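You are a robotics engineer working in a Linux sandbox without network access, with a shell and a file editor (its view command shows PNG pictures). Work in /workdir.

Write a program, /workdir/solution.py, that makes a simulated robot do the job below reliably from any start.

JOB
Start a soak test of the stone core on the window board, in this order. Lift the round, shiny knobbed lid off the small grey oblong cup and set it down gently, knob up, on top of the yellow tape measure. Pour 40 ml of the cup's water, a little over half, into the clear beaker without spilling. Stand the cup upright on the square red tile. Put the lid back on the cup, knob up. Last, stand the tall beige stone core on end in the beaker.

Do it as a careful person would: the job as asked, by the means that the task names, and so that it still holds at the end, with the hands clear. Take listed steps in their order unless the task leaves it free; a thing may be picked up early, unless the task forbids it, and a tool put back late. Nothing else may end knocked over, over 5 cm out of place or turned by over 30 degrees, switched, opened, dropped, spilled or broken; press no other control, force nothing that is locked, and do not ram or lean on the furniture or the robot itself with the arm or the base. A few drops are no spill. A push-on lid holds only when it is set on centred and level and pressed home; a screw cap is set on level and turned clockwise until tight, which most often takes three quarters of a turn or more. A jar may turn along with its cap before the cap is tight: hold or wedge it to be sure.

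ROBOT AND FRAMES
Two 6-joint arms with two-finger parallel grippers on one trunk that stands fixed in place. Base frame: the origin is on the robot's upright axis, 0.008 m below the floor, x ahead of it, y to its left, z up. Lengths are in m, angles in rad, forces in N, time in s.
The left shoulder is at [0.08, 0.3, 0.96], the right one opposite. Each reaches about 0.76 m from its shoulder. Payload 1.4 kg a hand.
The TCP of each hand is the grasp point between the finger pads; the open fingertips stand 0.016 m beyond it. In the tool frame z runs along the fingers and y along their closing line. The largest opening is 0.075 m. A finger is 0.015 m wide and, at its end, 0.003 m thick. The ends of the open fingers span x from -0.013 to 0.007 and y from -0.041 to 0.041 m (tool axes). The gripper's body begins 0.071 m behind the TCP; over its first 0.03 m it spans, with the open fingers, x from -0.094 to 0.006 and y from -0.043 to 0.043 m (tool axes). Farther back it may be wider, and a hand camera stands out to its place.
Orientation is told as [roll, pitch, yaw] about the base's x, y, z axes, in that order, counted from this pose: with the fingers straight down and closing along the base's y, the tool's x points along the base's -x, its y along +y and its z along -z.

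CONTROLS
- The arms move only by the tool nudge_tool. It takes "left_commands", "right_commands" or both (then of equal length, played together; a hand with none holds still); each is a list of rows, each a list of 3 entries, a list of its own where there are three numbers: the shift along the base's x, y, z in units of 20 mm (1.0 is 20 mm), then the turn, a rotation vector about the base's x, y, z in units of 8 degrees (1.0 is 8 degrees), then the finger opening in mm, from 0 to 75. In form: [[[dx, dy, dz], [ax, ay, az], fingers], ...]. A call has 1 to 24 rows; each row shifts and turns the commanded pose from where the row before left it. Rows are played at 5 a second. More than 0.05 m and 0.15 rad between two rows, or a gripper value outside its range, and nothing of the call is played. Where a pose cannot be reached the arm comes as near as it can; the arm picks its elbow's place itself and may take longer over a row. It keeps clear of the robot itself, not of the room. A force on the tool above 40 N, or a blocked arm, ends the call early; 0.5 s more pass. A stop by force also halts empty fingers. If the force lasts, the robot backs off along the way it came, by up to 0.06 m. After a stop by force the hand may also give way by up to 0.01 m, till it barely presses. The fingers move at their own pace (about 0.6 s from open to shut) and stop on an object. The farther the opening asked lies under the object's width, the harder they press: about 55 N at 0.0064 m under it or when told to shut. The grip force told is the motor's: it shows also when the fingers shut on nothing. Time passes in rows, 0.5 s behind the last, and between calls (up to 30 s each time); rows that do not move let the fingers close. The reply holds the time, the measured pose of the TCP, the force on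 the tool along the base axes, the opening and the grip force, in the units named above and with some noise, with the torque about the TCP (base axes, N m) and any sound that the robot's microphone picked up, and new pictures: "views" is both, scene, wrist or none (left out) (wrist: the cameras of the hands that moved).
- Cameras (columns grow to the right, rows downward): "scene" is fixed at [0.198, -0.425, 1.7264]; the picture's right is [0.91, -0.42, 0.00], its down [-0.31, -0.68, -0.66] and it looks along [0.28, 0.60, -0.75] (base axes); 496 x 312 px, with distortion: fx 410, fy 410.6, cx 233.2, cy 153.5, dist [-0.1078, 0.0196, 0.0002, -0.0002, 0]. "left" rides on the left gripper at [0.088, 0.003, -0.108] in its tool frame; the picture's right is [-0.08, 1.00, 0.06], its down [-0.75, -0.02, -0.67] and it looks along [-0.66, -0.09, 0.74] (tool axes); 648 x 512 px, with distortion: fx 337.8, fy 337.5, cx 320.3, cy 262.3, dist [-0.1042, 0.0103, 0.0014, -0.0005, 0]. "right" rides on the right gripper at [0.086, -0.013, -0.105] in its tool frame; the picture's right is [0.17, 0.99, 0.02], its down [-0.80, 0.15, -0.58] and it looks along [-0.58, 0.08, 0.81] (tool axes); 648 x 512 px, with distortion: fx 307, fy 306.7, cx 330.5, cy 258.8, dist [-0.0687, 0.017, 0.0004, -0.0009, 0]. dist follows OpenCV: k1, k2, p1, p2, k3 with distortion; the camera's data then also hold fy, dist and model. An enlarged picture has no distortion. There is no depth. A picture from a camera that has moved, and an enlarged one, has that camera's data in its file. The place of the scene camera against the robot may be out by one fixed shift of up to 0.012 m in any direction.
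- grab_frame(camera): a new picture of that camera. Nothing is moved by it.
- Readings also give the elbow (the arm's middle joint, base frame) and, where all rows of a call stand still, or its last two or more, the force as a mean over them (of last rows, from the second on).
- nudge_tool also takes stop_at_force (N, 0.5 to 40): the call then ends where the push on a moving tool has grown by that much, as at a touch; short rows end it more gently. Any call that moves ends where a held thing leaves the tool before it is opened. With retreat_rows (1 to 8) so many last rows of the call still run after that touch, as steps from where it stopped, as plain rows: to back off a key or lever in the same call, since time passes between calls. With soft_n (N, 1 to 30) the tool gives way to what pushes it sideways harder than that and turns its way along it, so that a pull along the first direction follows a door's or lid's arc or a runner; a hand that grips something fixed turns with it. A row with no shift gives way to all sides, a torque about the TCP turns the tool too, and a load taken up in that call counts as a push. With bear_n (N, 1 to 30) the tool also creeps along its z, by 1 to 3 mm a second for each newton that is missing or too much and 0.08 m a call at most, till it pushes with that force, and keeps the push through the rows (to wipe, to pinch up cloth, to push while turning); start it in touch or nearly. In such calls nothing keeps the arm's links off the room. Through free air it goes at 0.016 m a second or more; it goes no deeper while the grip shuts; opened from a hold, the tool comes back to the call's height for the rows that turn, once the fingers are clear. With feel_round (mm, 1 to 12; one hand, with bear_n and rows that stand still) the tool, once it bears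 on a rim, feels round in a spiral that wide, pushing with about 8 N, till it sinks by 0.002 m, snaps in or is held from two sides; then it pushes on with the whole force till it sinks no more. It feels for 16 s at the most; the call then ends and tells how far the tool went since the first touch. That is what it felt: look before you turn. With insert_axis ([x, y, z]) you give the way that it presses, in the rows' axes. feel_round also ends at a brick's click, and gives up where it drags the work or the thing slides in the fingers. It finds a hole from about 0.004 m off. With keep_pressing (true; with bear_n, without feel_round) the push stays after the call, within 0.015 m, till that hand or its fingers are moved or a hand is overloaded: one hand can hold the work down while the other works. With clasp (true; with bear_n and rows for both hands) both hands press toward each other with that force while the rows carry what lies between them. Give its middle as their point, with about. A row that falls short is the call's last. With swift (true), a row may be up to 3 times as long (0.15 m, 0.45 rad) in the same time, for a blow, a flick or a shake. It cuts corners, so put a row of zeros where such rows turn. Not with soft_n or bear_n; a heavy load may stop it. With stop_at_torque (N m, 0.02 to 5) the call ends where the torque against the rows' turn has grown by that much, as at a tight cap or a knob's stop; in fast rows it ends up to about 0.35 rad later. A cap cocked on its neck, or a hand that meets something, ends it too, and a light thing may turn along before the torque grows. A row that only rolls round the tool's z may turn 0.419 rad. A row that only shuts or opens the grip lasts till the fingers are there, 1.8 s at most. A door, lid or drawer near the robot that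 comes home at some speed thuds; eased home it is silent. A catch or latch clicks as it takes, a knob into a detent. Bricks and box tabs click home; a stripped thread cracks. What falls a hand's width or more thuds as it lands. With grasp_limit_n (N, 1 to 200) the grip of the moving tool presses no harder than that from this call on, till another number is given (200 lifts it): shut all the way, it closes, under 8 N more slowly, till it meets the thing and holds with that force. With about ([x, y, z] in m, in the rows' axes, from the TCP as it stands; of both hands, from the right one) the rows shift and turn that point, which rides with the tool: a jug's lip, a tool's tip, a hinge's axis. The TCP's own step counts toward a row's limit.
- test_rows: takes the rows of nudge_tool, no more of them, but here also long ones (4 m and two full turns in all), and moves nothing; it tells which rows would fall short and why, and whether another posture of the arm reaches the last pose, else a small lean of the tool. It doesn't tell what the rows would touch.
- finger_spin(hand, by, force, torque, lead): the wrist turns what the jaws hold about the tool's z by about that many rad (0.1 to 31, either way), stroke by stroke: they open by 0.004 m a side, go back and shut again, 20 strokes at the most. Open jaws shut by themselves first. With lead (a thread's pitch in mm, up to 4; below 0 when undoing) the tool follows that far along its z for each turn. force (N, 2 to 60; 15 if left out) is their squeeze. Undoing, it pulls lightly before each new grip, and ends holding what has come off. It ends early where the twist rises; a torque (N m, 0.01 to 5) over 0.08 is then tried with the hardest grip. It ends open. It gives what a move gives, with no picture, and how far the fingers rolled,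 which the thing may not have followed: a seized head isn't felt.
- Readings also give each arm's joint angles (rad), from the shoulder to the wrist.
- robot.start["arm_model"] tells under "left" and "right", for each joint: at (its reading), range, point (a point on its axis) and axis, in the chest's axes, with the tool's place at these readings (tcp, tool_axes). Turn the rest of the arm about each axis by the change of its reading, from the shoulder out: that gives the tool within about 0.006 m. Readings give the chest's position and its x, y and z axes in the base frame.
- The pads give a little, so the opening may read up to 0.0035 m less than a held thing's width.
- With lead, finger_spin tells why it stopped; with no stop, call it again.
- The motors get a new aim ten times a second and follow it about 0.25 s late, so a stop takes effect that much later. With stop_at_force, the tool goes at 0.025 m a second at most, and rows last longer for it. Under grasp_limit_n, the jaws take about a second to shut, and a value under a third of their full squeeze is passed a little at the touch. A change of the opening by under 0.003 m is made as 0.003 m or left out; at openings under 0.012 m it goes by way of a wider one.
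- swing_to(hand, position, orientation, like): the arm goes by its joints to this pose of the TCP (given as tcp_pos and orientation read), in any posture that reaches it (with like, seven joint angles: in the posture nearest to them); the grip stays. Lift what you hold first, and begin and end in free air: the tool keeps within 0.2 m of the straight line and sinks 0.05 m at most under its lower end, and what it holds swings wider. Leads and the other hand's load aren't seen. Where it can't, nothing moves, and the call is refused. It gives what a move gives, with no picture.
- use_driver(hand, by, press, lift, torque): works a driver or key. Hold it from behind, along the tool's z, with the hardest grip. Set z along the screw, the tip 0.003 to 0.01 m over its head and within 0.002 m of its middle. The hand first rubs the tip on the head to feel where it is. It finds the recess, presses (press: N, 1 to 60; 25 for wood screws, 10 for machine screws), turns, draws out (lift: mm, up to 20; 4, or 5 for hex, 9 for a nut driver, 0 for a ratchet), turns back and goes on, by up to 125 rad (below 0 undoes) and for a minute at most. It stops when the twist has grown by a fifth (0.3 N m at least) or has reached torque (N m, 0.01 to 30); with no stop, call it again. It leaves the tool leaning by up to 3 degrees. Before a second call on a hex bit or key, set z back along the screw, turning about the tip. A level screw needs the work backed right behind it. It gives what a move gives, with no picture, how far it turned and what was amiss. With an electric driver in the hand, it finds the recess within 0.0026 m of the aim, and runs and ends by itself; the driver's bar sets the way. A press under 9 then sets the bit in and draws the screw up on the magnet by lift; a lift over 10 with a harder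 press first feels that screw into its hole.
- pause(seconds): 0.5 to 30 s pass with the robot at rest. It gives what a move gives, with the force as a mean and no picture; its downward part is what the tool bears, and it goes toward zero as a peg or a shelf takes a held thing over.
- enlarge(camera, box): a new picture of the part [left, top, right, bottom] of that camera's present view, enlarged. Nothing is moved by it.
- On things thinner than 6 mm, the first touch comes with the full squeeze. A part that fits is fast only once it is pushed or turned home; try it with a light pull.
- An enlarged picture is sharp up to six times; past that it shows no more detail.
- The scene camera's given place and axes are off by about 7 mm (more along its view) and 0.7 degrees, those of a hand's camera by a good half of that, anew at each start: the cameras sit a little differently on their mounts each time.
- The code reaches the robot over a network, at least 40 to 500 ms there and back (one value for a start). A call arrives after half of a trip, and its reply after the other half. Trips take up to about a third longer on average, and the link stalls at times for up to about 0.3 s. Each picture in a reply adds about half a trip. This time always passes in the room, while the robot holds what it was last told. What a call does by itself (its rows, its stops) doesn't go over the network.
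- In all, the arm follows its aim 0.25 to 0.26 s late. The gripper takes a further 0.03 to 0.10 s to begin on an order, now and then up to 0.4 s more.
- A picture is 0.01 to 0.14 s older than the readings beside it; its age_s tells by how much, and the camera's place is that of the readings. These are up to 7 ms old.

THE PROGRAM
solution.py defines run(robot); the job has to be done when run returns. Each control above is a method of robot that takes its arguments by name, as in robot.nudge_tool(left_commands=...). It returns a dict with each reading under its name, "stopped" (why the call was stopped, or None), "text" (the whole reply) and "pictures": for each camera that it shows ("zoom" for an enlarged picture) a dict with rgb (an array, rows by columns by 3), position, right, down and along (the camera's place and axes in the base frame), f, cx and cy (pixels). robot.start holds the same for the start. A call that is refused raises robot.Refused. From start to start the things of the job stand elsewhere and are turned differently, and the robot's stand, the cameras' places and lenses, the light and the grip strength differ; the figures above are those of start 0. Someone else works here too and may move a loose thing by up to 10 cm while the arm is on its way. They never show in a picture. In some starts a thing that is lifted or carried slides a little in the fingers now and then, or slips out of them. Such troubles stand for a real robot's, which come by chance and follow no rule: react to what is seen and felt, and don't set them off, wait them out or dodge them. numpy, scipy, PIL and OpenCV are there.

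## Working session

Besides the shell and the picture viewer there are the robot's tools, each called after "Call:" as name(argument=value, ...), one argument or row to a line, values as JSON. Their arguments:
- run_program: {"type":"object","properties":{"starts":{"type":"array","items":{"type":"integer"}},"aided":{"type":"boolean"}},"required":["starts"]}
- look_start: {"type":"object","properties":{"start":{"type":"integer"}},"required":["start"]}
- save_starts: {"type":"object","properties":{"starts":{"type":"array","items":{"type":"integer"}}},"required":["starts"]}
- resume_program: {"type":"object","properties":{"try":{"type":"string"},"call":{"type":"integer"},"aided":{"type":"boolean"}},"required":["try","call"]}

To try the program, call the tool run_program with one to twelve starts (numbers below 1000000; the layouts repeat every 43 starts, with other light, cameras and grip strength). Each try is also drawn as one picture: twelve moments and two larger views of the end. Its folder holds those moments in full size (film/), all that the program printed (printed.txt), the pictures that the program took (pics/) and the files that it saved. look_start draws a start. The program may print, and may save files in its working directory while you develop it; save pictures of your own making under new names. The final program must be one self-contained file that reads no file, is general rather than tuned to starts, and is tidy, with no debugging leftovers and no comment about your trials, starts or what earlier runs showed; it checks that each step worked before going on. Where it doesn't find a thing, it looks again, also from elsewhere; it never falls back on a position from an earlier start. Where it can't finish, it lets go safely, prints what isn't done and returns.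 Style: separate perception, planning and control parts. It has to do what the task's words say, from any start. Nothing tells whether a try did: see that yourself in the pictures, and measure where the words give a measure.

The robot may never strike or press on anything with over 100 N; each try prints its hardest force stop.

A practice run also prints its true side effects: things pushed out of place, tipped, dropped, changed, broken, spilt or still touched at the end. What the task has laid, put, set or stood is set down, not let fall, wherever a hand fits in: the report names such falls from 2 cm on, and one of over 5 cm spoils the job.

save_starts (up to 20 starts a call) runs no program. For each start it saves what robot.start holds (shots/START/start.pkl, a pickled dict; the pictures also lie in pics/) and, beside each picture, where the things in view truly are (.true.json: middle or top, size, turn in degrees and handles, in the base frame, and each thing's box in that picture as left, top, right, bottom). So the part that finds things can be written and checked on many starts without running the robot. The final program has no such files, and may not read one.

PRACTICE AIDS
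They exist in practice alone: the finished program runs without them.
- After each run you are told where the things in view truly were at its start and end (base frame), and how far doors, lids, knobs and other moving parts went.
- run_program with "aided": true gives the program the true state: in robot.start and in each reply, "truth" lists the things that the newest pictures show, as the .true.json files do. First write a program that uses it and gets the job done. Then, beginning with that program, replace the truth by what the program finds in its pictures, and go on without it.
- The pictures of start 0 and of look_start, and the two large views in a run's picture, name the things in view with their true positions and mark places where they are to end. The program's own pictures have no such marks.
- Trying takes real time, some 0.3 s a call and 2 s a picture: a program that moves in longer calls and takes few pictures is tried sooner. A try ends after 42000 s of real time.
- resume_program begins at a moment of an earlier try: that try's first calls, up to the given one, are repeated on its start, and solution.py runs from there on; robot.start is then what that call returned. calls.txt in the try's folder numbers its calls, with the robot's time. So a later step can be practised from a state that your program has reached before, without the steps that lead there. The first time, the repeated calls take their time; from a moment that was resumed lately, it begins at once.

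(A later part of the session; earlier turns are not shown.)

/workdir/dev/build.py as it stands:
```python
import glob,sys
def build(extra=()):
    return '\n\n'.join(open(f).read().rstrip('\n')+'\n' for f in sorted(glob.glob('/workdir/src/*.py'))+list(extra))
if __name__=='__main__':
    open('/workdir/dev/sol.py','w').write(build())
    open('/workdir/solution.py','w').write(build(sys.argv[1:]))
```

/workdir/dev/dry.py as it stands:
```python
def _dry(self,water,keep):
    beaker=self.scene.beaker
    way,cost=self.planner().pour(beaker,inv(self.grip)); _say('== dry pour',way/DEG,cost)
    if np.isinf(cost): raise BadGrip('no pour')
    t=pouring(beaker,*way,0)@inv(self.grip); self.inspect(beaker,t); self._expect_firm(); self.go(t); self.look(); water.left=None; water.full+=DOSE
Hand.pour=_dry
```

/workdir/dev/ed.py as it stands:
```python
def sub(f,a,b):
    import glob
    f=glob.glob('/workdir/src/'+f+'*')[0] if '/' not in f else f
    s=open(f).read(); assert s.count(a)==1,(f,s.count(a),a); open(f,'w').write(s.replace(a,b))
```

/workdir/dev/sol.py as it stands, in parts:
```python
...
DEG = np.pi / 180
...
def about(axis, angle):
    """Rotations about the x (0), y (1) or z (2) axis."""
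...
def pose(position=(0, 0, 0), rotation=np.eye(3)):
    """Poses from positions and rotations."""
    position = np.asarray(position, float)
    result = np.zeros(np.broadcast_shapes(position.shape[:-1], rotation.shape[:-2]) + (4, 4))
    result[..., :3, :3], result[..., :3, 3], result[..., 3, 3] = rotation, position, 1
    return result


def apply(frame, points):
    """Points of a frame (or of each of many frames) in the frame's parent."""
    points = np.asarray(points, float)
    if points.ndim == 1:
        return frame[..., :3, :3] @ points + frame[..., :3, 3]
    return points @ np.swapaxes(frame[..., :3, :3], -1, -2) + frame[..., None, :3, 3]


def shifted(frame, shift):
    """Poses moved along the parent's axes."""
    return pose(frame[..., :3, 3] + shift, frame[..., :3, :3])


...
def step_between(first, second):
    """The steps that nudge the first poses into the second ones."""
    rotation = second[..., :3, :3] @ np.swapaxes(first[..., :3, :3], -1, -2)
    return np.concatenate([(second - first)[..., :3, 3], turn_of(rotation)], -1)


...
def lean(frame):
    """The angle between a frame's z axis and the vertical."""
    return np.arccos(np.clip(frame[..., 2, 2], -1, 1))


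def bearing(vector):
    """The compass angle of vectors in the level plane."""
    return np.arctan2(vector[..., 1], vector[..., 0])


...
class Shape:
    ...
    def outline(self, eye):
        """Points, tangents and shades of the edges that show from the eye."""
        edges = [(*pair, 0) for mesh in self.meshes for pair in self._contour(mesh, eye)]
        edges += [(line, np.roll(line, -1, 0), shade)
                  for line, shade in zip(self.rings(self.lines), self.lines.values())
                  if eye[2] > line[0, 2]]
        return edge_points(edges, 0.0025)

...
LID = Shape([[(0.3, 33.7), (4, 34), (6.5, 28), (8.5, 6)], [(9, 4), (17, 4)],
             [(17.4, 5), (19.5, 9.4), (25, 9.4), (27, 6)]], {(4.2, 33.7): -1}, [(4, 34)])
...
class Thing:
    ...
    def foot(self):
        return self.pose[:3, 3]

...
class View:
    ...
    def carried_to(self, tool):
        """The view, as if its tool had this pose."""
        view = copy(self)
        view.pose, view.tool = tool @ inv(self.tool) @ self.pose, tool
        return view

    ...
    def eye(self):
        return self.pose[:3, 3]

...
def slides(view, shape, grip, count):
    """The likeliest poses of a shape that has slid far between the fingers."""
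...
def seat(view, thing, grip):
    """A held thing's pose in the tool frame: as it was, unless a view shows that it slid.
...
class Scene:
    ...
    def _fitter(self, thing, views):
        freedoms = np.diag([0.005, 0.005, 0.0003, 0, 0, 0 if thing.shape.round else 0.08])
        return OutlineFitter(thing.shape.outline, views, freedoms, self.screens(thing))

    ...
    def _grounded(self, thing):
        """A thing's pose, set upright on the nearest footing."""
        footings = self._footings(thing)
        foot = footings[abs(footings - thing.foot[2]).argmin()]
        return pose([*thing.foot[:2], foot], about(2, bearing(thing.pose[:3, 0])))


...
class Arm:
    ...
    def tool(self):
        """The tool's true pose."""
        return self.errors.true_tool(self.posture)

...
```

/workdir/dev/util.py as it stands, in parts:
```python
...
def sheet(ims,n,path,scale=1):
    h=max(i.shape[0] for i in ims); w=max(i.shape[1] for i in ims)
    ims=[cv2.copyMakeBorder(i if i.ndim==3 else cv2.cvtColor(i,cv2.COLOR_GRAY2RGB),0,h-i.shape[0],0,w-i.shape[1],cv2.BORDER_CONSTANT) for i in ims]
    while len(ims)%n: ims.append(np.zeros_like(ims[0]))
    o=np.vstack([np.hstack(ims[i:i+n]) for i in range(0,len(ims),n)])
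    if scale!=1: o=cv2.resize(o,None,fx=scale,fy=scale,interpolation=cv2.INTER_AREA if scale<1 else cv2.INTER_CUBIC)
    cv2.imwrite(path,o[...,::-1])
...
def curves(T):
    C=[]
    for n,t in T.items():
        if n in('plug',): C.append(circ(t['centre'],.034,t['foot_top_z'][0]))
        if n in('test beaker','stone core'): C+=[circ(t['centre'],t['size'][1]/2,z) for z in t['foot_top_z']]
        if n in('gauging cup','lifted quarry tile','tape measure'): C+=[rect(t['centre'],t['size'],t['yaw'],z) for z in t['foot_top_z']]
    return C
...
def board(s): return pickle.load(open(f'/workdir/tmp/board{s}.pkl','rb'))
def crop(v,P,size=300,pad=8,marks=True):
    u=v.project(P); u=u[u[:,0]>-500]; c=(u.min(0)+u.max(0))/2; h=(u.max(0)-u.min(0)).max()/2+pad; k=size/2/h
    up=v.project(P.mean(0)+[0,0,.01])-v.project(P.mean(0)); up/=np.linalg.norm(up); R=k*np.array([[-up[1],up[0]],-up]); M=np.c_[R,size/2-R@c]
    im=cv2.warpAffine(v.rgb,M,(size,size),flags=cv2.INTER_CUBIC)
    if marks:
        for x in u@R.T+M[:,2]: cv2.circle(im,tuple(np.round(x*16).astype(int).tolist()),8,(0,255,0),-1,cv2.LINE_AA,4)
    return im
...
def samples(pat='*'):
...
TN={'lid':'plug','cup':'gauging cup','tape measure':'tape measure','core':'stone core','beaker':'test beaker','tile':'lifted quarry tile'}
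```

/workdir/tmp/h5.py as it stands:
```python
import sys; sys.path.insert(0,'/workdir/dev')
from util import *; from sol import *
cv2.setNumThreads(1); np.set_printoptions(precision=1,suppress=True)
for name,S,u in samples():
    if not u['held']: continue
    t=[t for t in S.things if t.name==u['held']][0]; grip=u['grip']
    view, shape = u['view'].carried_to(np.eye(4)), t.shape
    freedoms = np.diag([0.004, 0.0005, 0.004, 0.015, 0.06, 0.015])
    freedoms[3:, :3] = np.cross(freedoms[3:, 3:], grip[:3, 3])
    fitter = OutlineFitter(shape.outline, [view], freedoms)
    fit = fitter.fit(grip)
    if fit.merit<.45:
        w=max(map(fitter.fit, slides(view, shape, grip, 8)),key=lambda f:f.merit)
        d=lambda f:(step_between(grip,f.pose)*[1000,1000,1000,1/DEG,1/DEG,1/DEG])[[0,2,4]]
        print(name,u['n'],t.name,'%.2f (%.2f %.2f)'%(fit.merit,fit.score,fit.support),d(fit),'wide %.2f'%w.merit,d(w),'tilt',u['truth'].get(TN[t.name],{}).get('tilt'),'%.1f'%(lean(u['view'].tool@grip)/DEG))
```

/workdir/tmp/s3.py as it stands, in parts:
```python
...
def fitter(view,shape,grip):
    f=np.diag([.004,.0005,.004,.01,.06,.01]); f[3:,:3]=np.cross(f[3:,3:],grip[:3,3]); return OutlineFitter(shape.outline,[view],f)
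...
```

```bash
cd /workdir && sed -i "s/grip=u\['grip'\]/grip=u['grip'][0]/" tmp/h5.py && OMP_NUM_THREADS=1 python3 tmp/h5.py
```

```text
12_13 92 lid 0.43 (0.56 0.76) [ 0.4 -0.6 -0.8] wide 0.43 [ 0.4 -0.6 -0.8] tilt 0 0.2
14_17 27 lid 0.42 (0.53 0.79) [-1.1  0.7 -1.1] wide 0.41 [-1.1  0.6 -1.1] tilt 0 0.1
14_17 29 lid 0.43 (0.53 0.80) [-0.9  0.1 -0.8] wide 0.16 [23.7 11.4 26.8] tilt 1 0.5
14_17 31 lid 0.42 (0.54 0.78) [-1.1  0.6 -0.9] wide 0.43 [-1.1  0.4 -0.9] tilt 1 0.6
14_17 34 lid 0.44 (0.56 0.78) [-1.   0.2 -0.8] wide 0.44 [-1.   0.3 -0.8] tilt 1 0.8
14_17 57 cup 0.42 (0.59 0.71) [ 0.7 -0.7  0.6] wide 0.43 [3.3 6.7 8.3] tilt 0 0.1
14_2 49 cup 0.44 (0.59 0.75) [ 0.1 -0.6  0.3] wide 0.44 [ 0.1 -0.7  0.3] tilt 0 0.2
14_26 25 lid 0.37 (0.52 0.71) [-1.8  0.8 -0.8] wide 0.38 [-1.6  0.6 -0.7] tilt 1 0.6
14_26 27 lid 0.37 (0.52 0.70) [-1.9  1.1 -0.8] wide 0.37 [-1.9  1.1 -0.8] tilt 0 0.3
14_26 29 lid 0.44 (0.56 0.78) [-2.   1.  -1.1] wide 0.43 [-2.   1.  -1.1] tilt 1 0.9
14_26 32 lid 0.43 (0.60 0.71) [ 0.2 -0.5  0.1] wide 0.46 [ 0.1 -0.3  0. ] tilt 1 0.3
14_26 46 cup 0.39 (0.55 0.71) [ 0.4 -0.7 -0.1] wide 0.44 [ 0.6 -1.  -0. ] tilt 0 0.2
14_3 104 lid 0.42 (0.57 0.74) [-0.8 -0.3 -0.3] wide 0.44 [-0.9 -0.2 -0.3] tilt 0 0.3
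14_3 106 lid 0.42 (0.55 0.75) [-0.8 -0.3 -0.6] wide 0.44 [-0.8 -0.3 -0.5] tilt 0 0.2
14_8 24 lid 0.42 (0.57 0.74) [-0.8  0.6 -0.8] wide 0.42 [-0.8  0.6 -0.8] tilt 0 0.2
14_8 26 lid 0.40 (0.55 0.73) [-0.8  0.6 -0.7] wide 0.40 [-0.8  0.6 -0.7] tilt 0 0.5
14_8 28 lid 0.41 (0.55 0.74) [-0.8  0.4 -0.8] wide 0.41 [-0.8  0.4 -0.8] tilt 1 1.0
14_8 31 lid 0.38 (0.54 0.72) [-0.8  0.4 -0.9] wide 0.40 [-0.8  0.5 -0.9] tilt 0 0.2
14_8 106 lid 0.38 (0.55 0.69) [-0.7  0.4 -0.4] wide 0.38 [-0.6  0.4 -0.3] tilt 0 0.5
14_8 121 lid 0.40 (0.53 0.75) [-1.   0.4 -0.9] wide 0.41 [-1.   0.3 -0.9] tilt 0 0.3
14_8 123 lid 0.43 (0.53 0.80) [-1.1  0.5 -1. ] wide 0.43 [-1.1  0.5 -1. ] tilt 0 0.2
14_8 128 lid 0.42 (0.59 0.72) [-0.5 -0.3 -0.4] wide 0.44 [-0.5 -0.4 -0.3] tilt 1 0.6
16_12 27 lid 0.30 (0.45 0.68) [-0.  -0.9 -0.8] wide 0.07 [ 25.3 -15.4  21.3] tilt 1 1.2
16_12 29 lid 0.31 (0.45 0.69) [-0.2 -0.7 -0.9] wide 0.09 [12.2 14.  20.7] tilt 0 0.1
16_12 31 lid 0.45 (0.57 0.78) [-0.2 -0.8 -0.6] wide 0.46 [-0.2 -0.8 -0.6] tilt 1 0.3
16_27 33 lid 0.42 (0.55 0.76) [-0.  -1.1 -0.8] wide 0.43 [ 0.  -1.1 -0.7] tilt 1 0.1
16_27 80 lid 0.43 (0.56 0.76) [-0.8 -0.3 -0.4] wide 0.45 [-0.8 -0.4 -0.4] tilt 0 0.3
16_29 43 lid 0.44 (0.57 0.77) [-1.1  1.2 -0.7] wide 0.45 [-1.1  1.2 -0.7] tilt 0 0.2
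16_29 91 lid 0.34 (0.45 0.74) [-2.   0.9 -1.4] wide 0.09 [18.  17.   7.5] tilt 0 0.5
16_29 93 lid 0.28 (0.45 0.63) [-2.3  1.8 -1.1] wide 0.29 [-2.7  2.1 -1.5] tilt 0 0.5
16_29 95 lid 0.39 (0.51 0.77) [-1.8  0.4 -0.9] wide 0.43 [-1.9  0.6 -1. ] tilt 0 0.6
16_29 98 lid 0.29 (0.46 0.63) [-0.1 -0.2 -0.3] wide 0.29 [-0.1 -0.2 -0.3] tilt 1 0.1
16_32 83 cup 0.42 (0.55 0.77) [ 0.8 -1.3  0.7] wide 0.42 [ 0.9 -1.3  0.7] tilt 1 0.5
16_32 85 cup 0.42 (0.59 0.72) [ 0.3 -0.9  0.6] wide 0.43 [2.3 3.  4.8] tilt 1 0.6
16_32 87 cup 0.42 (0.57 0.73) [-3.4  0.2 -2.2] wide 0.44 [-3.5  0.2 -2.2] tilt 2 0.8
16_32 89 cup 0.44 (0.60 0.72) [ 0.3 -0.5 -0.2] wide 0.44 [ 0.3 -0.5 -0.2] tilt 2 1.9
16_32 113 lid 0.42 (0.55 0.77) [-0.9  0.7 -1. ] wide 0.43 [-0.9  0.6 -1. ] tilt 0 0.1
16_5 26 lid 0.44 (0.59 0.74) [-0.1  0.1  0. ] wide 0.45 [-0.1  0.1  0.1] tilt 0 0.5
16_5 28 lid 0.38 (0.55 0.70) [-0.1  0.2  0. ] wide 0.41 [-0.1  0.2 -0.1] tilt 0 0.1
16_5 30 lid 0.44 (0.58 0.76) [-0.3  0.3  0. ] wide 0.45 [-0.3  0.4 -0. ] tilt 1 0.4
16_5 33 lid 0.38 (0.55 0.70) [-0.4  0.5 -0.3] wide 0.40 [-0.4  0.5 -0.3] tilt 0 0.2
16_5 82 cup 0.39 (0.58 0.68) [ 0.  -1.   0.5] wide 0.40 [ 0.1 -1.   0.5] tilt 1 0.1
16_5 84 cup 0.41 (0.58 0.71) [ 0.1 -1.2  0.4] wide 0.41 [ 0.1 -1.2  0.4] tilt 1 0.4
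16_5 86 cup 0.38 (0.57 0.67) [ 0.4 -1.3  0.6] wide 0.43 [ 0.4 -1.3  0.6] tilt 1 0.1
16_6 28 lid 0.26 (0.44 0.60) [-0.5  0.  -0.8] wide 0.07 [ 29.5 -10.9   6.4] tilt 0 0.3
16_6 30 lid 0.28 (0.44 0.64) [-1.1  1.1 -0.8] wide 0.28 [-1.7  2.2 -0.9] tilt 0 0.2
16_6 32 lid 0.18 (0.42 0.43) [-3.8  4.5 -3.7] wide 0.07 [34.4 10.5 17.4] tilt 0 0.3
16_6 35 lid 0.31 (0.49 0.65) [ 0.2 -0.9 -1. ] wide 0.06 [12.7 19.8 -0.3] tilt 1 0.5
16_6 38 lid 0.22 (0.43 0.51) [-0.3  0.2 -0.8] wide 0.21 [-0.4  0.6 -0.7] tilt 0 0.2
16_6 40 lid 0.31 (0.49 0.64) [ 0.2 -0.4 -0.7] wide 0.43 [ 2.1 -0.7  7.7] tilt 0 0.3
16_6 42 lid 0.28 (0.50 0.55) [ 2.3 -0.7  7.3] wide 0.29 [1.8 0.3 7.4] tilt 1 0.8
16_6 44 lid 0.25 (0.49 0.51) [ 0.7 -1.4 -0.1] wide 0.06 [34.4 -9.7 14.3] tilt 1 6.9
16_6 47 lid 0.29 (0.47 0.61) [-0.2  0.2  0.4] wide 0.08 [ 21.9 -20.6   0.2] tilt 8 0.7
16_6 50 lid 0.40 (0.50 0.80) [ 0.5 -0.7  0.7] wide 0.32 [-1.5 -0.8 -7.9] tilt 6 2.0
16_6 52 lid 0.37 (0.53 0.69) [ 0.4 -0.4  1.1] wide 0.05 [12.7  2.2  7.8] tilt 6 2.0
16_6 54 lid 0.22 (0.50 0.44) [ 0.  -0.3 -0.1] wide 0.07 [ 35.1 -16.    9.4] tilt 6 1.7
16_6 57 lid 0.27 (0.47 0.57) [-0.3  0.3  0.5] wide 0.08 [ 4.5 22.7 -0.3] tilt 8 0.6
16_6 60 lid 0.29 (0.50 0.58) [ 1.4 -2.2  1. ] wide 0.26 [-1.2 -1.5 -8. ] tilt 6 1.5
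16_6 62 lid 0.33 (0.56 0.59) [-0.3  1.   1.4] wide 0.22 [-1.2 -1.3 -7.7] tilt 6 1.8
16_6 64 lid 0.27 (0.49 0.55) [ 0.4 -0.8 -0.1] wide 0.08 [23.5  9.9  5.6] tilt 5 2.3
16_6 67 lid 0.28 (0.47 0.60) [-0.  -0.1  0.6] wide 0.10 [10.2  8.6 -0.2] tilt 8 0.7
16_6 70 lid 0.23 (0.47 0.48) [ 2.2 -3.7  0.4] wide 0.26 [-0.9  2.1  1. ] tilt 6 1.4
16_6 72 lid 0.32 (0.50 0.64) [ 0.7 -0.9  0.8] wide 0.31 [-1.2 -1.1 -7.9] tilt 6 1.7
16_6 75 lid 0.26 (0.47 0.55) [-0.   0.2  0.9] wide 0.08 [15.2 16.8  2.5] tilt 8 0.5
16_6 78 lid 0.31 (0.48 0.65) [ 1.9 -3.1  0.5] wide 0.21 [ -4.    2.4 -10. ] tilt 6 1.4
16_6 80 lid 0.30 (0.50 0.60) [ 0.7 -1.5 -0.2] wide 0.13 [ -9.9  14.1 -11.2] tilt 6 1.5
16_6 83 lid 0.26 (0.46 0.56) [-0.   0.2  0.9] wide 0.07 [ 24.6 -28.1   0.1] tilt 8 0.8
16_6 86 lid 0.27 (0.51 0.52) [-0.   0.5  1.2] wide 0.08 [-3.4 25.  -4.4] tilt 5 2.3
16_6 88 lid 0.26 (0.48 0.53) [ 1.3 -2.5 -0.1] wide 0.05 [35.7 -9.4 10.2] tilt 6 1.2
16_6 91 lid 0.28 (0.46 0.61) [ 0.  -0.1  0.5] wide 0.10 [17.9  9.3  6.4] tilt 8 0.5
16_6 94 lid 0.30 (0.47 0.64) [ 1.5 -2.4  0.5] wide 0.24 [-1.   2.3  0.8] tilt 6 1.7
16_6 96 lid 0.24 (0.52 0.47) [-0.4  0.8  0.1] wide 0.07 [39.5 -1.9  5. ] tilt 6 1.6
16_6 99 lid 0.29 (0.46 0.62) [ 0.  -0.1  0.4] wide 0.08 [15.4 18.6  8.3] tilt 8 0.6
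16_9 30 lid 0.41 (0.54 0.76) [-0.6 -0.3 -0.3] wide 0.42 [-0.6 -0.3 -0.3] tilt 0 0.1
16_9 33 lid 0.40 (0.53 0.76) [-0.5 -0.5 -0.3] wide 0.42 [-0.6 -0.4 -0.3] tilt 0 0.4
16_9 81 lid 0.41 (0.56 0.74) [-0.7  0.4 -0.7] wide 0.42 [-0.7  0.3 -0.6] tilt 0 0.2
16_9 83 lid 0.43 (0.58 0.74) [-0.6  0.2 -0.7] wide 0.45 [-0.5  0.1 -0.6] tilt 0 0.3
```

```bash
cd /workdir && cat > tmp/h6.py <<'EOF'
import sys; sys.path.insert(0,'/workdir/dev')
from util import *; from sol import *
cv2.setNumThreads(1); np.set_printoptions(precision=1,suppress=True)
ims=[]
for name,S,u in samples():
    if not u['held']: continue
    t=[t for t in S.things if t.name==u['held']][0]; grip,new=u['grip']
    view, shape = u['view'].carried_to(np.eye(4)), t.shape
    if new is None or not np.array_equal(grip,new):
        print(name,u['n'],t.name,new is not None and (step_between(grip,new)*[1000,1000,1000,1/DEG,1/DEG,1/DEG])[[0,2,4]],'tilt',u['truth'].get(TN[t.name],{}).get('tilt'),'%.1f'%(lean(u['view'].tool@grip)/DEG))
    if name=='16_6' and u['n'] in(32,40):
        for g in (grip,new,None):
            G=grip if g is None else g
            ims.append(crop(view,apply(G,shape.outline(apply(inv(G),view.eye))[0]),480,20,g is not None))
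sheet(ims,3,'tmp/a.png')
EOF
OMP_NUM_THREADS=1 python3 tmp/h6.py
```

```text
12_23 99 cup [ 1.3  1.  -2.6] tilt 2 1.0
14_17 78 cup [-1.3  0.2 -1.1] tilt 0 0.1
14_17 135 core [-0.3 -0.9  0.1] tilt 1 1.7
14_26 29 lid [-2.   1.  -1.1] tilt 1 0.9
14_26 49 cup [ 1.6  4.5 -1.9] tilt 2 0.3
14_26 70 cup [0.2 1.  1.4] tilt 1 0.5
14_26 72 cup [-0.1 -0.8 -1.1] tilt 0 1.4
14_3 75 cup [-1.7  0.5 -1. ] tilt 1 0.2
14_8 78 cup [-1.9 -0.3 -1.4] tilt 1 0.2
14_8 86 cup [-3.4  2.1 -3.2] tilt 3 0.2
14_8 146 core [ 5.6  5.2 -1.4] tilt 3 5.0
16_11 83 cup [-1.1  0.3 -1.2] tilt 1 0.5
16_12 54 cup [-0.9 -0.9  0.2] tilt 1 0.1
16_27 60 cup [-0.3 -6.7  1.8] tilt 1 0.3
16_27 106 core [ 7.6  2.7 -0.2] tilt 4 5.1
16_29 61 cup [-2.1  0.5 -0.6] tilt 1 0.8
16_29 72 cup [-0.5  1.1  3.7] tilt 0 0.7
16_29 95 lid [-1.8  0.6 -1. ] tilt 0 0.6
16_32 87 cup [-3.4  0.3 -2.2] tilt 2 0.8
16_32 145 core [ 1.5 -1.  -0.3] tilt 1 0.5
16_6 32 lid False tilt 0 0.3
16_6 38 lid False tilt 0 0.2
16_6 42 lid [1.7 0.3 7.4] tilt 1 0.8
16_6 54 lid False tilt 6 1.7
16_6 80 lid False tilt 6 1.5
16_9 59 cup [0.9 0.6 2.3] tilt 1 0.7
16_9 114 core [ 5.4  6.2 -2.7] tilt 5 1.4
```

View /workdir/tmp/a.png

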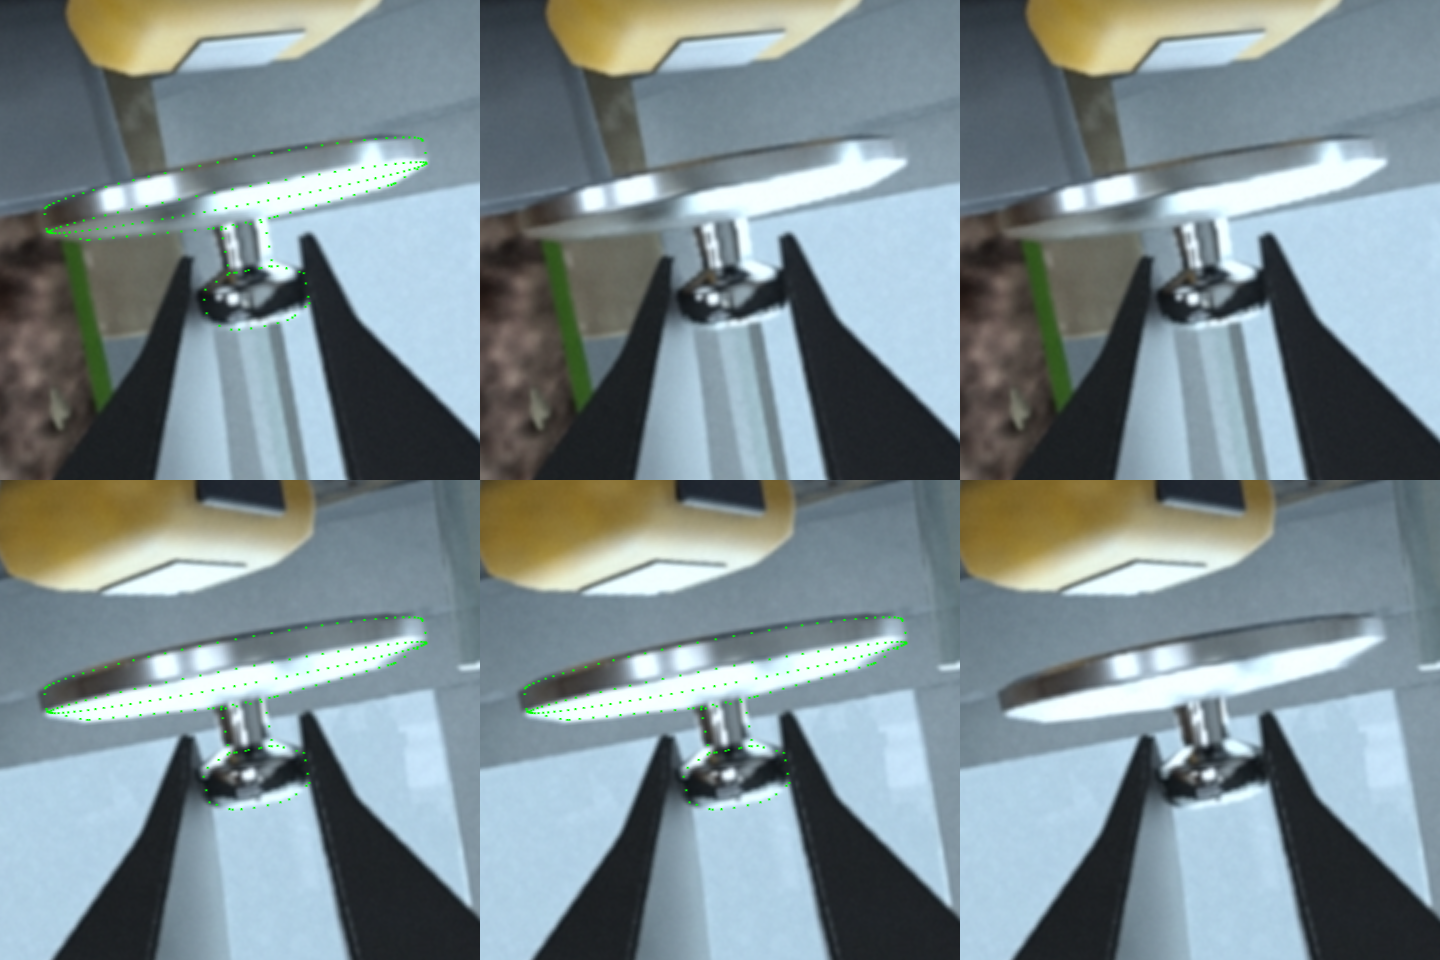

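```bash
cd /workdir && cat > tmp/e1.py <<'EOF'
import sys; sys.path.insert(0,'dev')
from ed import sub
sub('40','''        fit = max(fit, *map(fitter.fit, slides(view, shape, grip, 8)), key=lambda each: each.merit)
    if fit.merit < 0.25:
        return None
''','''        far = max(map(fitter.fit, slides(view, shape, grip, 8)), key=lambda each: each.merit)
        fit = far if far.merit > fit.merit + 0.13 else fit
    if fit.merit < (0.15 if shape is LID else 0.25):
        return None
''')
EOF
python3 tmp/e1.py && python3 dev/build.py dev/spy.py dev/dry.py
cat > tmp/h7.py <<'EOF'
import sys; sys.path.insert(0,'/workdir/dev')
from util import *; from sol import *
cv2.setNumThreads(1); np.set_printoptions(precision=1,suppress=True); rng=np.random.default_rng(1); R={}
for i,(name,S,u) in enumerate(samples()):
    if not u['held'] or i%2!=int(sys.argv[1]) or (name=='16_6' and u['n']>41): continue
    t=[t for t in S.things if t.name==u['held']][0]; grip,new=u['grip']
    if new is None: new=grip
    k=.5 if t.name=='lid' else 1
    up=new[:3,2]; g=shifted(pose(rotation=about(1,rng.uniform(-12,12)*DEG))@new,k*(up*rng.uniform(-4,16)+np.cross([0,1,0],up)*rng.uniform(-10,10))/1000)
    r=seat(u['view'],t,g)
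    e=r is not None and step_between(new,r)
    kind='none' if r is None else 'ok' if norm(e[:3])<.004 and norm(e[3:])<4*DEG else 'bad'
    R.setdefault((t.name,kind),[]).append(0)
    if kind=='bad': print(name,u['n'],t.name,(e*[1000,1000,1000,1/DEG,1/DEG,1/DEG])[[0,2,4]],'from',(step_between(new,g)*[1000,1000,1000,1/DEG,1/DEG,1/DEG])[[0,2,4]])
print({k:len(v) for k,v in sorted(R.items())})
EOF
OMP_NUM_THREADS=1 python3 tmp/h7.py 0 > tmp/o1 & OMP_NUM_THREADS=1 python3 tmp/h7.py 1; wait; cat tmp/o1; grep -n "TROUBLE\|>>.*put\|let_go" runs/016_start12/trace.txt | tail -12
```

```text
12_13 48 core [ 11.7 -20.3  10.8] from [ 11.7 -20.3  10.8]
12_13 129 core [-3.5  4.4 -2.6] from [-16.1  15.4  -5.3]
14_17 60 cup [-3.3 -9.2  0.4] from [ -1.9 -17.1   5.3]
14_26 49 cup [-7.8  2.8 -9.4] from [-7.8  2.8 -9.4]
14_26 120 lid [ 4.5 -5.7  4.6] from [ 4.5 -5.7  4.6]
14_26 145 core [  6.4 -12.4   7. ] from [  4.3 -22.3   6.5]
14_3 57 cup [1.9 0.6 5.9] from [-3.1 -3.9  8.2]
14_3 86 cup [-7.4  0.8 -5.8] from [-20.9  -1.3  -7.2]
14_3 111 lid [ 1.1 -4.5 -2.8] from [ 1.1 -4.5 -2.8]
14_8 24 lid [ 2.4 -2.4 12. ] from [ 2.4 -2.4 12. ]
16_12 54 cup [-7.   4.7 -6.8] from [-7.   4.7 -6.8]
16_12 58 cup [ 5.  -3.9  5.2] from [  4.1 -19.6   9.2]
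16_29 91 lid [ -1.    0.5 -10.9] from [ -1.    0.5 -10.9]
16_29 115 core [-5.5 18.6 -5.6] from [-5.5 18.6 -5.6]
16_29 126 core [  1.8 -15.5   8. ] from [  1.8 -15.5   8. ]
16_32 27 lid [-3.6  1.8 -7.3] from [-3.6  1.8 -7.3]
16_32 113 lid [1.7 1.  8. ] from [1.7 1.  8. ]
16_5 111 lid [ 4.3 -5.2  7.5] from [ 4.3 -5.2  7.5]
16_5 137 core [-0.5 -4.1  3.5] from [-0.5 -4.1  3.5]
16_6 40 lid [ 0.7 -1.  -6. ] from [-6.3  7.  -9.8]
16_9 30 lid [ 1.3 -3.5  4.4] from [ 1.3 -3.5  4.4]
16_9 59 cup [-5.  -0.3 -5. ] from [-6.9  4.2 -8.2]
{('core', 'bad'): 6, ('core', 'ok'): 38, ('cup', 'bad'): 7, ('cup', 'ok'): 42, ('lid', 'bad'): 9, ('lid', 'ok'): 47}
12_13 30 lid [ 4.5 -4.6 10.8] from [ 4.5 -4.6 10.8]
12_13 65 cup [-3.9 -1.6 -4.5] from [-18.8   2.4 -11.3]
12_13 69 cup [-5.3 -0.2 -4.2] from [-9.9 -7.1 -4.1]
12_23 149 lid [ 0.5 -0.3  6.9] from [ 0.5 -0.3  6.9]
14_17 57 cup [5.7 4.6 7.6] from [ 6.6 -9.5 11.1]
14_17 142 core [  2.  -12.2   4.6] from [  2.  -12.2   4.6]
14_2 114 core [-13.9 -13.7   0.7] from [-9.8 -8.4  2.1]
14_26 27 lid [-2.8  0.7 -9.4] from [-2.8  0.7 -9.4]
14_26 122 lid [ 4.7 -6.1  6.5] from [ 4.7 -6.1  6.5]
14_3 53 cup [-8.8  8.5 -0.8] from [-12.4   8.8  -4.6]
14_8 154 core [  5.1 -19.2   5.2] from [  5.1 -19.2   5.2]
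16_11 27 lid [ -2.6   0.8 -10.9] from [ -2.6   0.8 -10.9]
16_11 115 lid [-3.7  3.5 -5.1] from [-3.7  3.5 -5.1]
16_11 146 core [ 3.5 -2.1 -2.7] from [ 3.5 -2.1 -2.7]
16_12 60 cup [-6.8  4.6 -8.8] from [-6.8  4.6 -8.8]
16_29 63 cup [-4.1  2.3 -5.2] from [ -3.3   2.5 -10.9]
16_29 98 lid [ 2.5 -1.3  8. ] from [ 2.5 -1.3  8. ]
16_29 117 core [-4.7 15.9 -7.3] from [-4.7 15.9 -7.3]
16_32 29 lid [ 3.2 -7.2  9.9] from [ 3.2 -7.2  9.9]
16_32 85 cup [4.2 5.2 8.3] from [ 1.1 -0.4  8. ]
16_6 28 lid [ 4.7 -6.   7. ] from [-1.7 -9.   5.4]
16_6 32 lid [ 3.1 -2.8  7. ] from [-0.2 -3.3  4.4]
16_6 38 lid [ 4.1 -4.7  6.9] from [ 0.7 -2.1  5. ]
16_9 33 lid [-3.7  0.4 -8.2] from [-3.7  0.4 -8.2]
16_9 83 lid [ 2.  -5.4  1.3] from [ 2.  -5.4  1.3]
16_9 88 lid [ 1.4 -4.6  5.2] from [ 1.4 -4.6  5.2]
16_9 111 core [-0.1  7.6 -3.3] from [-15.5  11.   -8. ]
{('core', 'bad'): 6, ('core', 'ok'): 38, ('cup', 'bad'): 7, ('cup', 'none'): 1, ('cup', 'ok'): 41, ('lid', 'bad'): 14, ('lid', 'ok'): 45}
32:[29 56s] >> left put cpu 11
46:[38 72s] >> left let_go cpu 12
89:[60 104s] >> left put cpu 14
100:[66 116s] >> left let_go cpu 15
130:[84 141s] >> left put cpu 17
141:[90 151s] >> left let_go cpu 17
169:[105 173s] >> left put cpu 18
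195:[121 200s] >> left let_go cpu 20
```

```bash
cd /workdir && grep -n "far.merit" src/40_finding.py && sed -n 105,152p runs/016_start12/trace.txt | cut -c1-230
```

```text
79:        fit = far if far.merit > fit.merit + 0.13 else fit
[70 124s]    mv l 5 at [509 234 967] err [ 1.4 -0.2  1.8] [ 0.  -0.4 -0.2] open 73.9
[71 124s]    look +lid 61/78 [ 1.3  0.1 -0.4] +cup 83/75 [1.3 0.8 0.5] .tape 22/55 [-1.6  0.3  0.1] +core 42/97 [ 0.9 -1.4  0. ] +beak 71/73 [-0.2 -0.3  0.7] +tile 67/96 [-1.2 -0.6  1.3]
[71 124s]      vs truth lid [21  5 -7] cup [19  8 -7] core [23  7 -7] beak [20  7 -6] tile [18  7 -6]
[71 124s] >> left measure_water cpu 15
[72 127s]    mv l 9 at [ 521  235 1041] err [-0.   0.7  1.5] [-0.  -0.5  0.1] open 73.9
[73 127s]    look +lid 80/80 [-1.1  1.1  0.5] +cup 87/94 [ 1.  -0.1 -0.1] +core 72/93 [ 1.1 -1.3  0.2] +beak 71/85 [ 1.3 -0.2  0.3] +tile 58/89 [1.2 0.3 0.6]
[73 127s]      vs truth lid [20  7 -6] cup [20  8 -8] core [23  6 -7] beak [21  7 -7] tile [20  8 -6]
[74 127s] == water 71.3
[74 127s] == move left lid to cup pitch 40 cost 3.4
[74 127s] >> left take lid cpu 16
[75 131s]    mv l 7 at [475 121 999] err [-0.9 -1.6 -2.7] [-0.4  0.5 -0.1] open 33.3
[76 131s]      align True [-0.5 -0.1 -0.5] [ 0.   0.1 -0.1]
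[76 131s]    look +lid 100/79 [ 0.4 -0.9  0.1] +cup 74/88 [0.6 0.7 0. ] +tape 42/49 [ 1.2 -1.2 -0.2] +core 43/87 [ 2.4 -2.   0.1] +beak 71/83 [ 0.8 -0.3  0.7] +tile 35/91 [0.5 0.6 0. ]
[76 131s]      vs truth lid [21  6 -7] cup [21  9 -8] tape [21  7 -6] core [23  6 -7] beak [21  7 -6] tile [20  8 -6]
[77 134s]    mv l 8 at [518 105 946] err [-0.4  0.4  1. ] [ 0.  -0.  -0.3] open 33.3
[78 134s]    look +lid 100/86 [-0.1 -0.1  0.1] +cup 43/83 [-3.1 -1.   0.8] +tape 44/48 [ 0.1 -1.2 -0.2] +core 35/86 [ 1.2 -1.1  0.1] +beak 54/72 [-0.8 -0.1  0.9] +tile 36/84 [ 1.6  0.4 -0.2]
[78 134s]      vs truth lid [21  6 -7] cup [21  9 -8] tape [21  7 -6] core [23  6 -7] beak [21  7 -6] tile [20  8 -6]
[79 136s]    mv l 1 at [518 105 946] err [-0.1  1.   1.1] [-0.  -0.1 -0.3] open 19.0
[80 137s]    mv l 1 at [518 105 946] err [ 2.5 -0.1  3.2] [-0.3 -0.6 -0.2] open 19.0
[81 139s]    mv l 5 at [518 105 971] err [ 1.9  0.5 -1.3] [-0.  -0.  -0.2] open 19.0
[82 139s]    look H:lid 93/83 [-0.6  0.4  0.6][ 0.  -0.6 -0.6] +cup 42/85 [-3.3 -0.9  0.9] +tape 52/59 [ 0.5 -0.3 -0. ] +core 44/89 [ 2.4 -2.   0.1] +beak 56/82 [0.2 0.4 0.9] +tile 31/97 [ 1.6  0.6 -0.2]
[82 139s]      vs truth cup [21  9 -8] tape [21  7 -6] core [23  6 -7] beak [21  7 -6] tile [20  8 -6] lid [21  6 -6] tilt 0.1/0
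[83 141s]    mv l 5 at [ 518  105 1003] err [ 2.   0.8 -1.8] [-0.  -0.1 -0.2] open 19.0
[84 141s]    look H:lid 93/82 [-0.5  0.4  0.6][ 0.3 -0.8 -0.2] +cup 40/82 [-0.6 -0.3  0.2] +tape 60/89 [ 1.2 -1.  -0.5] +core 55/92 [ 2.5 -2.1  0. ] +beak 69/84 [ 0.5 -0.3  0.6] .tile 25/97 [ 0.7  0.1 -0. ]
[84 141s]      vs truth cup [21  9 -8] tape [21  7 -6] core [24  6 -7] beak [22  7 -6] lid [21  6 -6] tilt 0.1/0
[84 141s] >> left put cpu 17
[84 141s] >> left inspect cup cpu 17
[85 144s]    mv l 6 at [519 185 984] err [ 1.4 -0.7 -1.3] [ 0.2 -0.2 -0.1] open 19.0
[86 144s]    look H:lid 93/81 [ 0.1  0.5 -0.5][ 0.2 -0.3 -0.2] +cup 100/88 [ 2.5  1.3 -0.5] +tape 66/67 [-0.1 -0.5  0.4] +core 100/96 [-0.2  0.1  0.5] +beak 58/81 [ 0.  -0.3  0.8] +tile 41/87 [-1.6 -0.1  0.9]
[86 144s]      vs truth cup [22 10 -8] tape [21  7 -6] core [23  6 -7] beak [22  7 -6] tile [20  8 -6] lid [20  6 -6] tilt 0.2/0
[87 147s]    mv l 9 at [ 612  283 1012] err [0.7 0.8 3.8] [-0.1 -0.7 -0.1] open 19.0
[88 149s]    mv l 4 at [612 283 994] err [ 0.9  1.  -0.2] [-0.  -0.1 -0. ] open 19.0
[89 149s]      align False [0. 0. 0.] [0. 0. 0.]
[89 149s]    look H:lid 93/80 [-0.2  0.5  0.2][-0.2 -0.5 -0.3] +cup 40/89 [-3.5 -1.1  0.2] +beak 54/82 [-1.1  0.9  0.3] .tile 22/84 [-0.7  0.   0.6]
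[89 149s]      vs truth cup [22 10 -8] beak [21  7 -7] lid [19  8 -7] tilt 0.0/0
[90 151s]    mv l 5 at [612 283 984] err [1.3 1.2 4.2] [ 0.  -0.6  0. ] open 19.0
[90 151s] >> left let_go cpu 17
[91 152s]    mv l 1 at [612 283 984] err [1.3 1.2 4.3] [-0.  -0.9 -0. ] open 19.0
[92 154s]    mv l 1 at [612 283 984] err [1.1 0.3 3.8] [-0.  -0.8 -0. ] open 33.0
[93 156s]    mv l 8 at [ 567  283 1037] err [-0.4 -0.  -5.7] [-0.1  0.5 -0.2] open 33.0
[93 156s] >> left inspect lid cpu 17
[94 156s]    look +lid 100/76 [0.1 0.  0.8] +cup 51/90 [-2.3 -1.5  0.5] +beak 100/81 [ 0.4 -0.4  0.7] +tile 30/94 [ 0.2 -0.3  0.7]
[94 156s]      vs truth lid [19  8 -7] cup [20  8 -7] beak [21  7 -6] tile [20  8 -6]
[94 156s] == move left core to beaker pitch 80 cost 4.0
[94 156s] >> left take core cpu 18
[95 160s]    mv l 12 at [ 613  -47 1002] err [-1.2  0.3  2.5] [-0.2  0.  -0.1] open 70.1
[96 160s]      align False [0. 0. 0.] [0. 0. 0.]
[96 160s]    look +core 53/97 [-2.6  1.1  0.6]
```

```bash
cd /workdir && cat > tmp/h8.py <<'EOF'
import sys; sys.path.insert(0,'/workdir/dev')
from util import *; from sol import *
cv2.setNumThreads(1); np.set_printoptions(precision=1,suppress=True)
for name,S,u in samples():
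    if u['held'] not in('lid','core'): continue
    t=[t for t in S.things if t.name==u['held']][0]; b=S.cup if t is S.lid else S.beaker; T=u['truth']
    if norm((t.foot-b.foot)[:2])>.02 or (t is S.lid and b.foot[2]<S.board.height+.01): continue
    v=u['view']; f=S._fitter(b,[v]).fit(S._grounded(b)); mid=(t.foot+t.top)/2
    true=np.subtract(T[TN[t.name]]['centre'],T[TN[b.name]]['centre'])[:2]
    R=about(2,bearing(v.tool[:3,2]))[:2,:2]
    e=lambda p:1000*((mid-p[:3,3])[:2]-true)@R
    print(name,u['n'],t.name,'rise %.0f'%(1000*(t.foot-b.top)[2]),'%d/%d'%(100*f.shown,100*f.support),'before',e(u['before'][b.name][0]),'after',e(b.pose),'fit',e(f.pose),'true',1000*true@R, T['gauging cup']['foot_top_z'] if t is S.lid else '',T['lifted quarry tile']['foot_top_z'] if t is S.lid else '')
EOF
OMP_NUM_THREADS=1 python3 tmp/h8.py
```

```text
12_13 94 lid rise 39 75/89 before [0.6 0.7] after [1.1 0.6] fit [1.  0.6] true [0.2 1. ] [0.879, 0.954] [0.859, 0.879]
12_13 97 lid rise 7 63/86 before [ 1.8 -0. ] after [ 1.8 -0.2] fit [ 1.8 -0.2] true [-0.8  1.2] [0.879, 0.954] [0.859, 0.879]
12_13 153 core rise 13 0/0 before [-0.1 -1.7] after [-0.1 -1.7] fit [-0.1 -1.7] true [1. 4.]  
12_13 158 core rise -23 24/62 before [-0.8  0.3] after [-0.8  0.3] fit [-0.9  0.4] true [-0. -1.]  
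12_13 160 core rise -82 48/95 before [-0.5  1. ] after [0.  0.9] fit [0.  0.9] true [-1. -1.]  
12_23 149 lid rise 4 50/93 before [ 1.5 -0.7] after [2.1 0.1] fit [2.1 0.1] true [-0.3 -0.9] [0.881, 0.956] [0.861, 0.881]
12_23 170 core rise 15 0/0 before [-0.1  0.9] after [-0.1  0.9] fit [-0.1  0.9] true [ 1.8 -1.3]  
12_23 174 core rise -25 0/0 before [-0.7  1.1] after [-0.7  1.1] fit [-0.7  1.1] true [ 1.8 -1.3]  
12_23 177 core rise -82 29/89 before [-0.5  0.3] after [-0.5  0.3] fit [-0.4  0.5] true [ 0.8 -1.2]  
14_17 118 lid rise 0 61/89 before [1.  0.9] after [1.7 0.5] fit [1.6 0.5] true [-1. -0.] [0.882, 0.957] [0.862, 0.882]
14_17 142 core rise 19 0/0 before [-0.7  0.1] after [-0.7  0.1] fit [-0.7  0.1] true [1.5 1.6]  
14_17 147 core rise -21 0/0 before [-0.3  0.5] after [-0.3  0.5] fit [-0.3  0.5] true [ 1.3 -0.6]  
14_17 149 core rise -80 30/89 before [-0.3  1.1] after [-0.3  1.1] fit [-0.8  0.5] true [ 0.3 -0.9]  
14_2 93 lid rise 6 53/93 before [-0.9 -0.4] after [-0.3 -0.1] fit [-0.4 -0.1] true [1.3 1.8] [0.877, 0.952] [0.857, 0.877]
14_2 114 core rise 15 6/94 before [0.4 0.2] after [0.4 0.2] fit [2. 0.] true [-3.  -0.5]  
14_2 119 core rise -26 28/86 before [ 1.1 -0.9] after [ 1.1 -0.9] fit [ 0.9 -0.5] true [-4.1  0.3]  
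14_2 123 core rise -82 51/87 before [ 1.4 -0.5] after [ 1.5 -0.4] fit [ 1.5 -0.4] true [-3.3  1.5]  
14_26 125 lid rise 5 54/90 before [-0.8  0.1] after [-0.   1.3] fit [-0.1  1.3] true [ 0.9 -0.3] [0.894, 0.969] [0.874, 0.895]
14_26 148 core rise 13 0/0 before [0.4 2.3] after [0.4 2.3] fit [0.4 2.3] true [-0.5 -3.1]  
14_26 152 core rise -24 12/75 before [0.7 0.8] after [0.7 0.8] fit [ 2.2 -0.5] true [-2.  -0.3]  
14_26 155 core rise -81 44/82 before [0.9 1.3] after [0.9 1.3] fit [0.9 0.1] true [-1.8 -1.3]  
14_3 111 lid rise 8 53/89 before [ 0.2 -0.4] after [0.9 0.3] fit [0.9 0.2] true [0. 0.] [0.895, 0.97] [0.875, 0.895]
14_3 133 core rise 17 0/0 before [0.8 1.2] after [0.8 1.2] fit [0.8 1.2] true [-0.2 -4.1]  
14_3 136 core rise -21 3/20 before [2.  0.7] after [2.  0.7] fit [0.8 0.1] true [-3.  -0.5]  
14_3 138 core rise -80 41/74 before [1.4 0.9] after [1.4 0.9] fit [0.8 0.5] true [-2.  -0.3]  
14_8 128 lid rise 5 47/91 before [ 0.4 -0.2] after [1.  0.2] fit [1.  0.2] true [-1.  0.] [0.888, 0.963] [0.868, 0.888]
14_8 149 core rise 13 0/0 before [-0.1 -0.5] after [-0.1 -0.5] fit [-0.1 -0.5] true [-1.  -0.2]  
14_8 154 core rise -27 0/0 before [-0.4 -1.5] after [-0.4 -1.5] fit [-0.4 -1.5] true [-1.3  1.8]  
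14_8 158 core rise -80 39/69 before [-0.5 -1.8] after [-0.5 -1.8] fit [-0.2 -0.4] true [-0.3  2. ]  
16_11 122 lid rise 1 46/93 before [ 0.2 -0.4] after [1.1 0.5] fit [1.  0.5] true [-2.1 -0.6] [0.891, 0.966] [0.871, 0.891]
16_11 146 core rise 28 0/0 before [ 1.4 -1.3] after [ 1.4 -1.3] fit [ 1.4 -1.3] true [-2.2  0.1]  
16_11 149 core rise -19 0/0 before [ 0.5 -1. ] after [ 0.5 -1. ] fit [ 0.5 -1. ] true [0.1 2.2]  
16_11 153 core rise -77 22/64 before [ 0.5 -1. ] after [ 0.5 -1. ] fit [-0.4 -0.2] true [-0.7  2.7]  
16_12 89 lid rise 7 40/89 before [-3.5 -2. ] after [-3.5 -2. ] fit [-0.  -0.9] true [4. 3.] [0.889, 0.964] [0.869, 0.889]
16_12 110 core rise 20 0/0 before [-0.7  2.6] after [-0.7  2.6] fit [-0.7  2.6] true [-0.7 -2.7]  
16_12 113 core rise -25 0/0 before [-1.2  2. ] after [-1.2  2. ] fit [-1.2  2. ] true [ 0.3 -4.5]  
16_12 117 core rise -81 25/80 before [-1.8  2.4] after [-1.8  2.4] fit [-5.3  2. ] true [-0.6 -5. ]  
16_27 87 lid rise 7 40/93 before [ 0.3 -2. ] after [ 0.3 -2. ] fit [ 1.1 -0.9] true [1.3 1.8] [0.89, 0.965] [0.87, 0.89]
16_27 109 core rise 18 0/0 before [-0.4  0.8] after [-0.4  0.8] fit [-0.4  0.8] true [ 1.2 -0.8]  
16_27 111 core rise -23 0/0 before [-0.7  0.6] after [-0.7  0.6] fit [-0.7  0.6] true [ 1.2 -0.8]  
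16_27 113 core rise -80 40/74 before [-0.1  0.5] after [-0.1  0.5] fit [-0.7  0.6] true [ 0.2 -1. ]  
16_29 98 lid rise 8 48/85 before [-1.4 -1. ] after [ 0.  -0.2] fit [-0.1 -0.2] true [-0.  1.] [0.888, 0.963] [0.868, 0.888]
16_29 123 core rise 13 0/0 before [ 1.1 -0.6] after [ 1.1 -0.6] fit [ 1.1 -0.6] true [1.4 0.1]  
16_29 126 core rise -29 0/0 before [ 1.2 -1.4] after [ 1.2 -1.4] fit [ 1.2 -1.4] true [-2.2  0.5]  
16_29 133 core rise -75 28/82 before [ 1.2 -0.4] after [ 1.2 -0.4] fit [-1.3 -1.2] true [-1.4 -0.1]  
16_32 117 lid rise 43 75/97 before [ 0.3 -0.6] after [ 0.8 -0.2] fit [ 0.9 -0.2] true [ 1. -1.] [0.882, 0.957] [0.862, 0.882]
16_32 120 lid rise 5 54/96 before [0.1 0. ] after [ 0.5 -0. ] fit [ 0.5 -0. ] true [ 1. -1.] [0.882, 0.957] [0.862, 0.882]
16_32 145 core rise 18 0/0 before [-0.9 -0.1] after [-0.9 -0.1] fit [-0.9 -0.1] true [ 1.3 -0.6]  
16_32 147 core rise -19 12/88 before [-1.2  0.7] after [-1.2  0.7] fit [ 0.  -0.3] true [ 3.8 -1.8]  
16_32 152 core rise -78 44/67 before [-1.6  0.4] after [-1.6  0.4] fit [-1. -0.] true [ 1.9 -2.5]  
16_5 114 lid rise 6 43/92 before [-0.1  0.9] after [-0.1  0.9] fit [0.9 1.1] true [-1.1 -0.8] [0.885, 0.96] [0.865, 0.885]
16_5 137 core rise 12 0/0 before [1.1 1. ] after [1.1 1. ] fit [1.1 1. ] true [-1.  -3.5]  
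16_5 140 core rise -23 0/0 before [1.2 0.4] after [1.2 0.4] fit [1.2 0.4] true [-2.2 -0.5]  
16_5 143 core rise -81 40/67 before [1.5 1.4] after [1.5 1.4] fit [0.4 1.1] true [-1.5 -1.3]  
16_9 88 lid rise 8 55/91 before [-1.   0.6] after [-0.3  0.8] fit [-0.3  0.8] true [3.1 0.5] [0.888, 0.963] [0.868, 0.888]
16_9 114 core rise 21 0/0 before [1.2 1.3] after [1.2 1.3] fit [1.2 1.3] true [ 4.2 -2.7]  
16_9 121 core rise -17 0/0 before [1.2 0.9] after [1.2 0.9] fit [1.2 0.9] true [ 1.6 -1.5]  
16_9 128 core rise -73 28/89 before [1.1 0.3] after [1.1 0.3] fit [-3.6 -0.1] true [0. 0.]  
```

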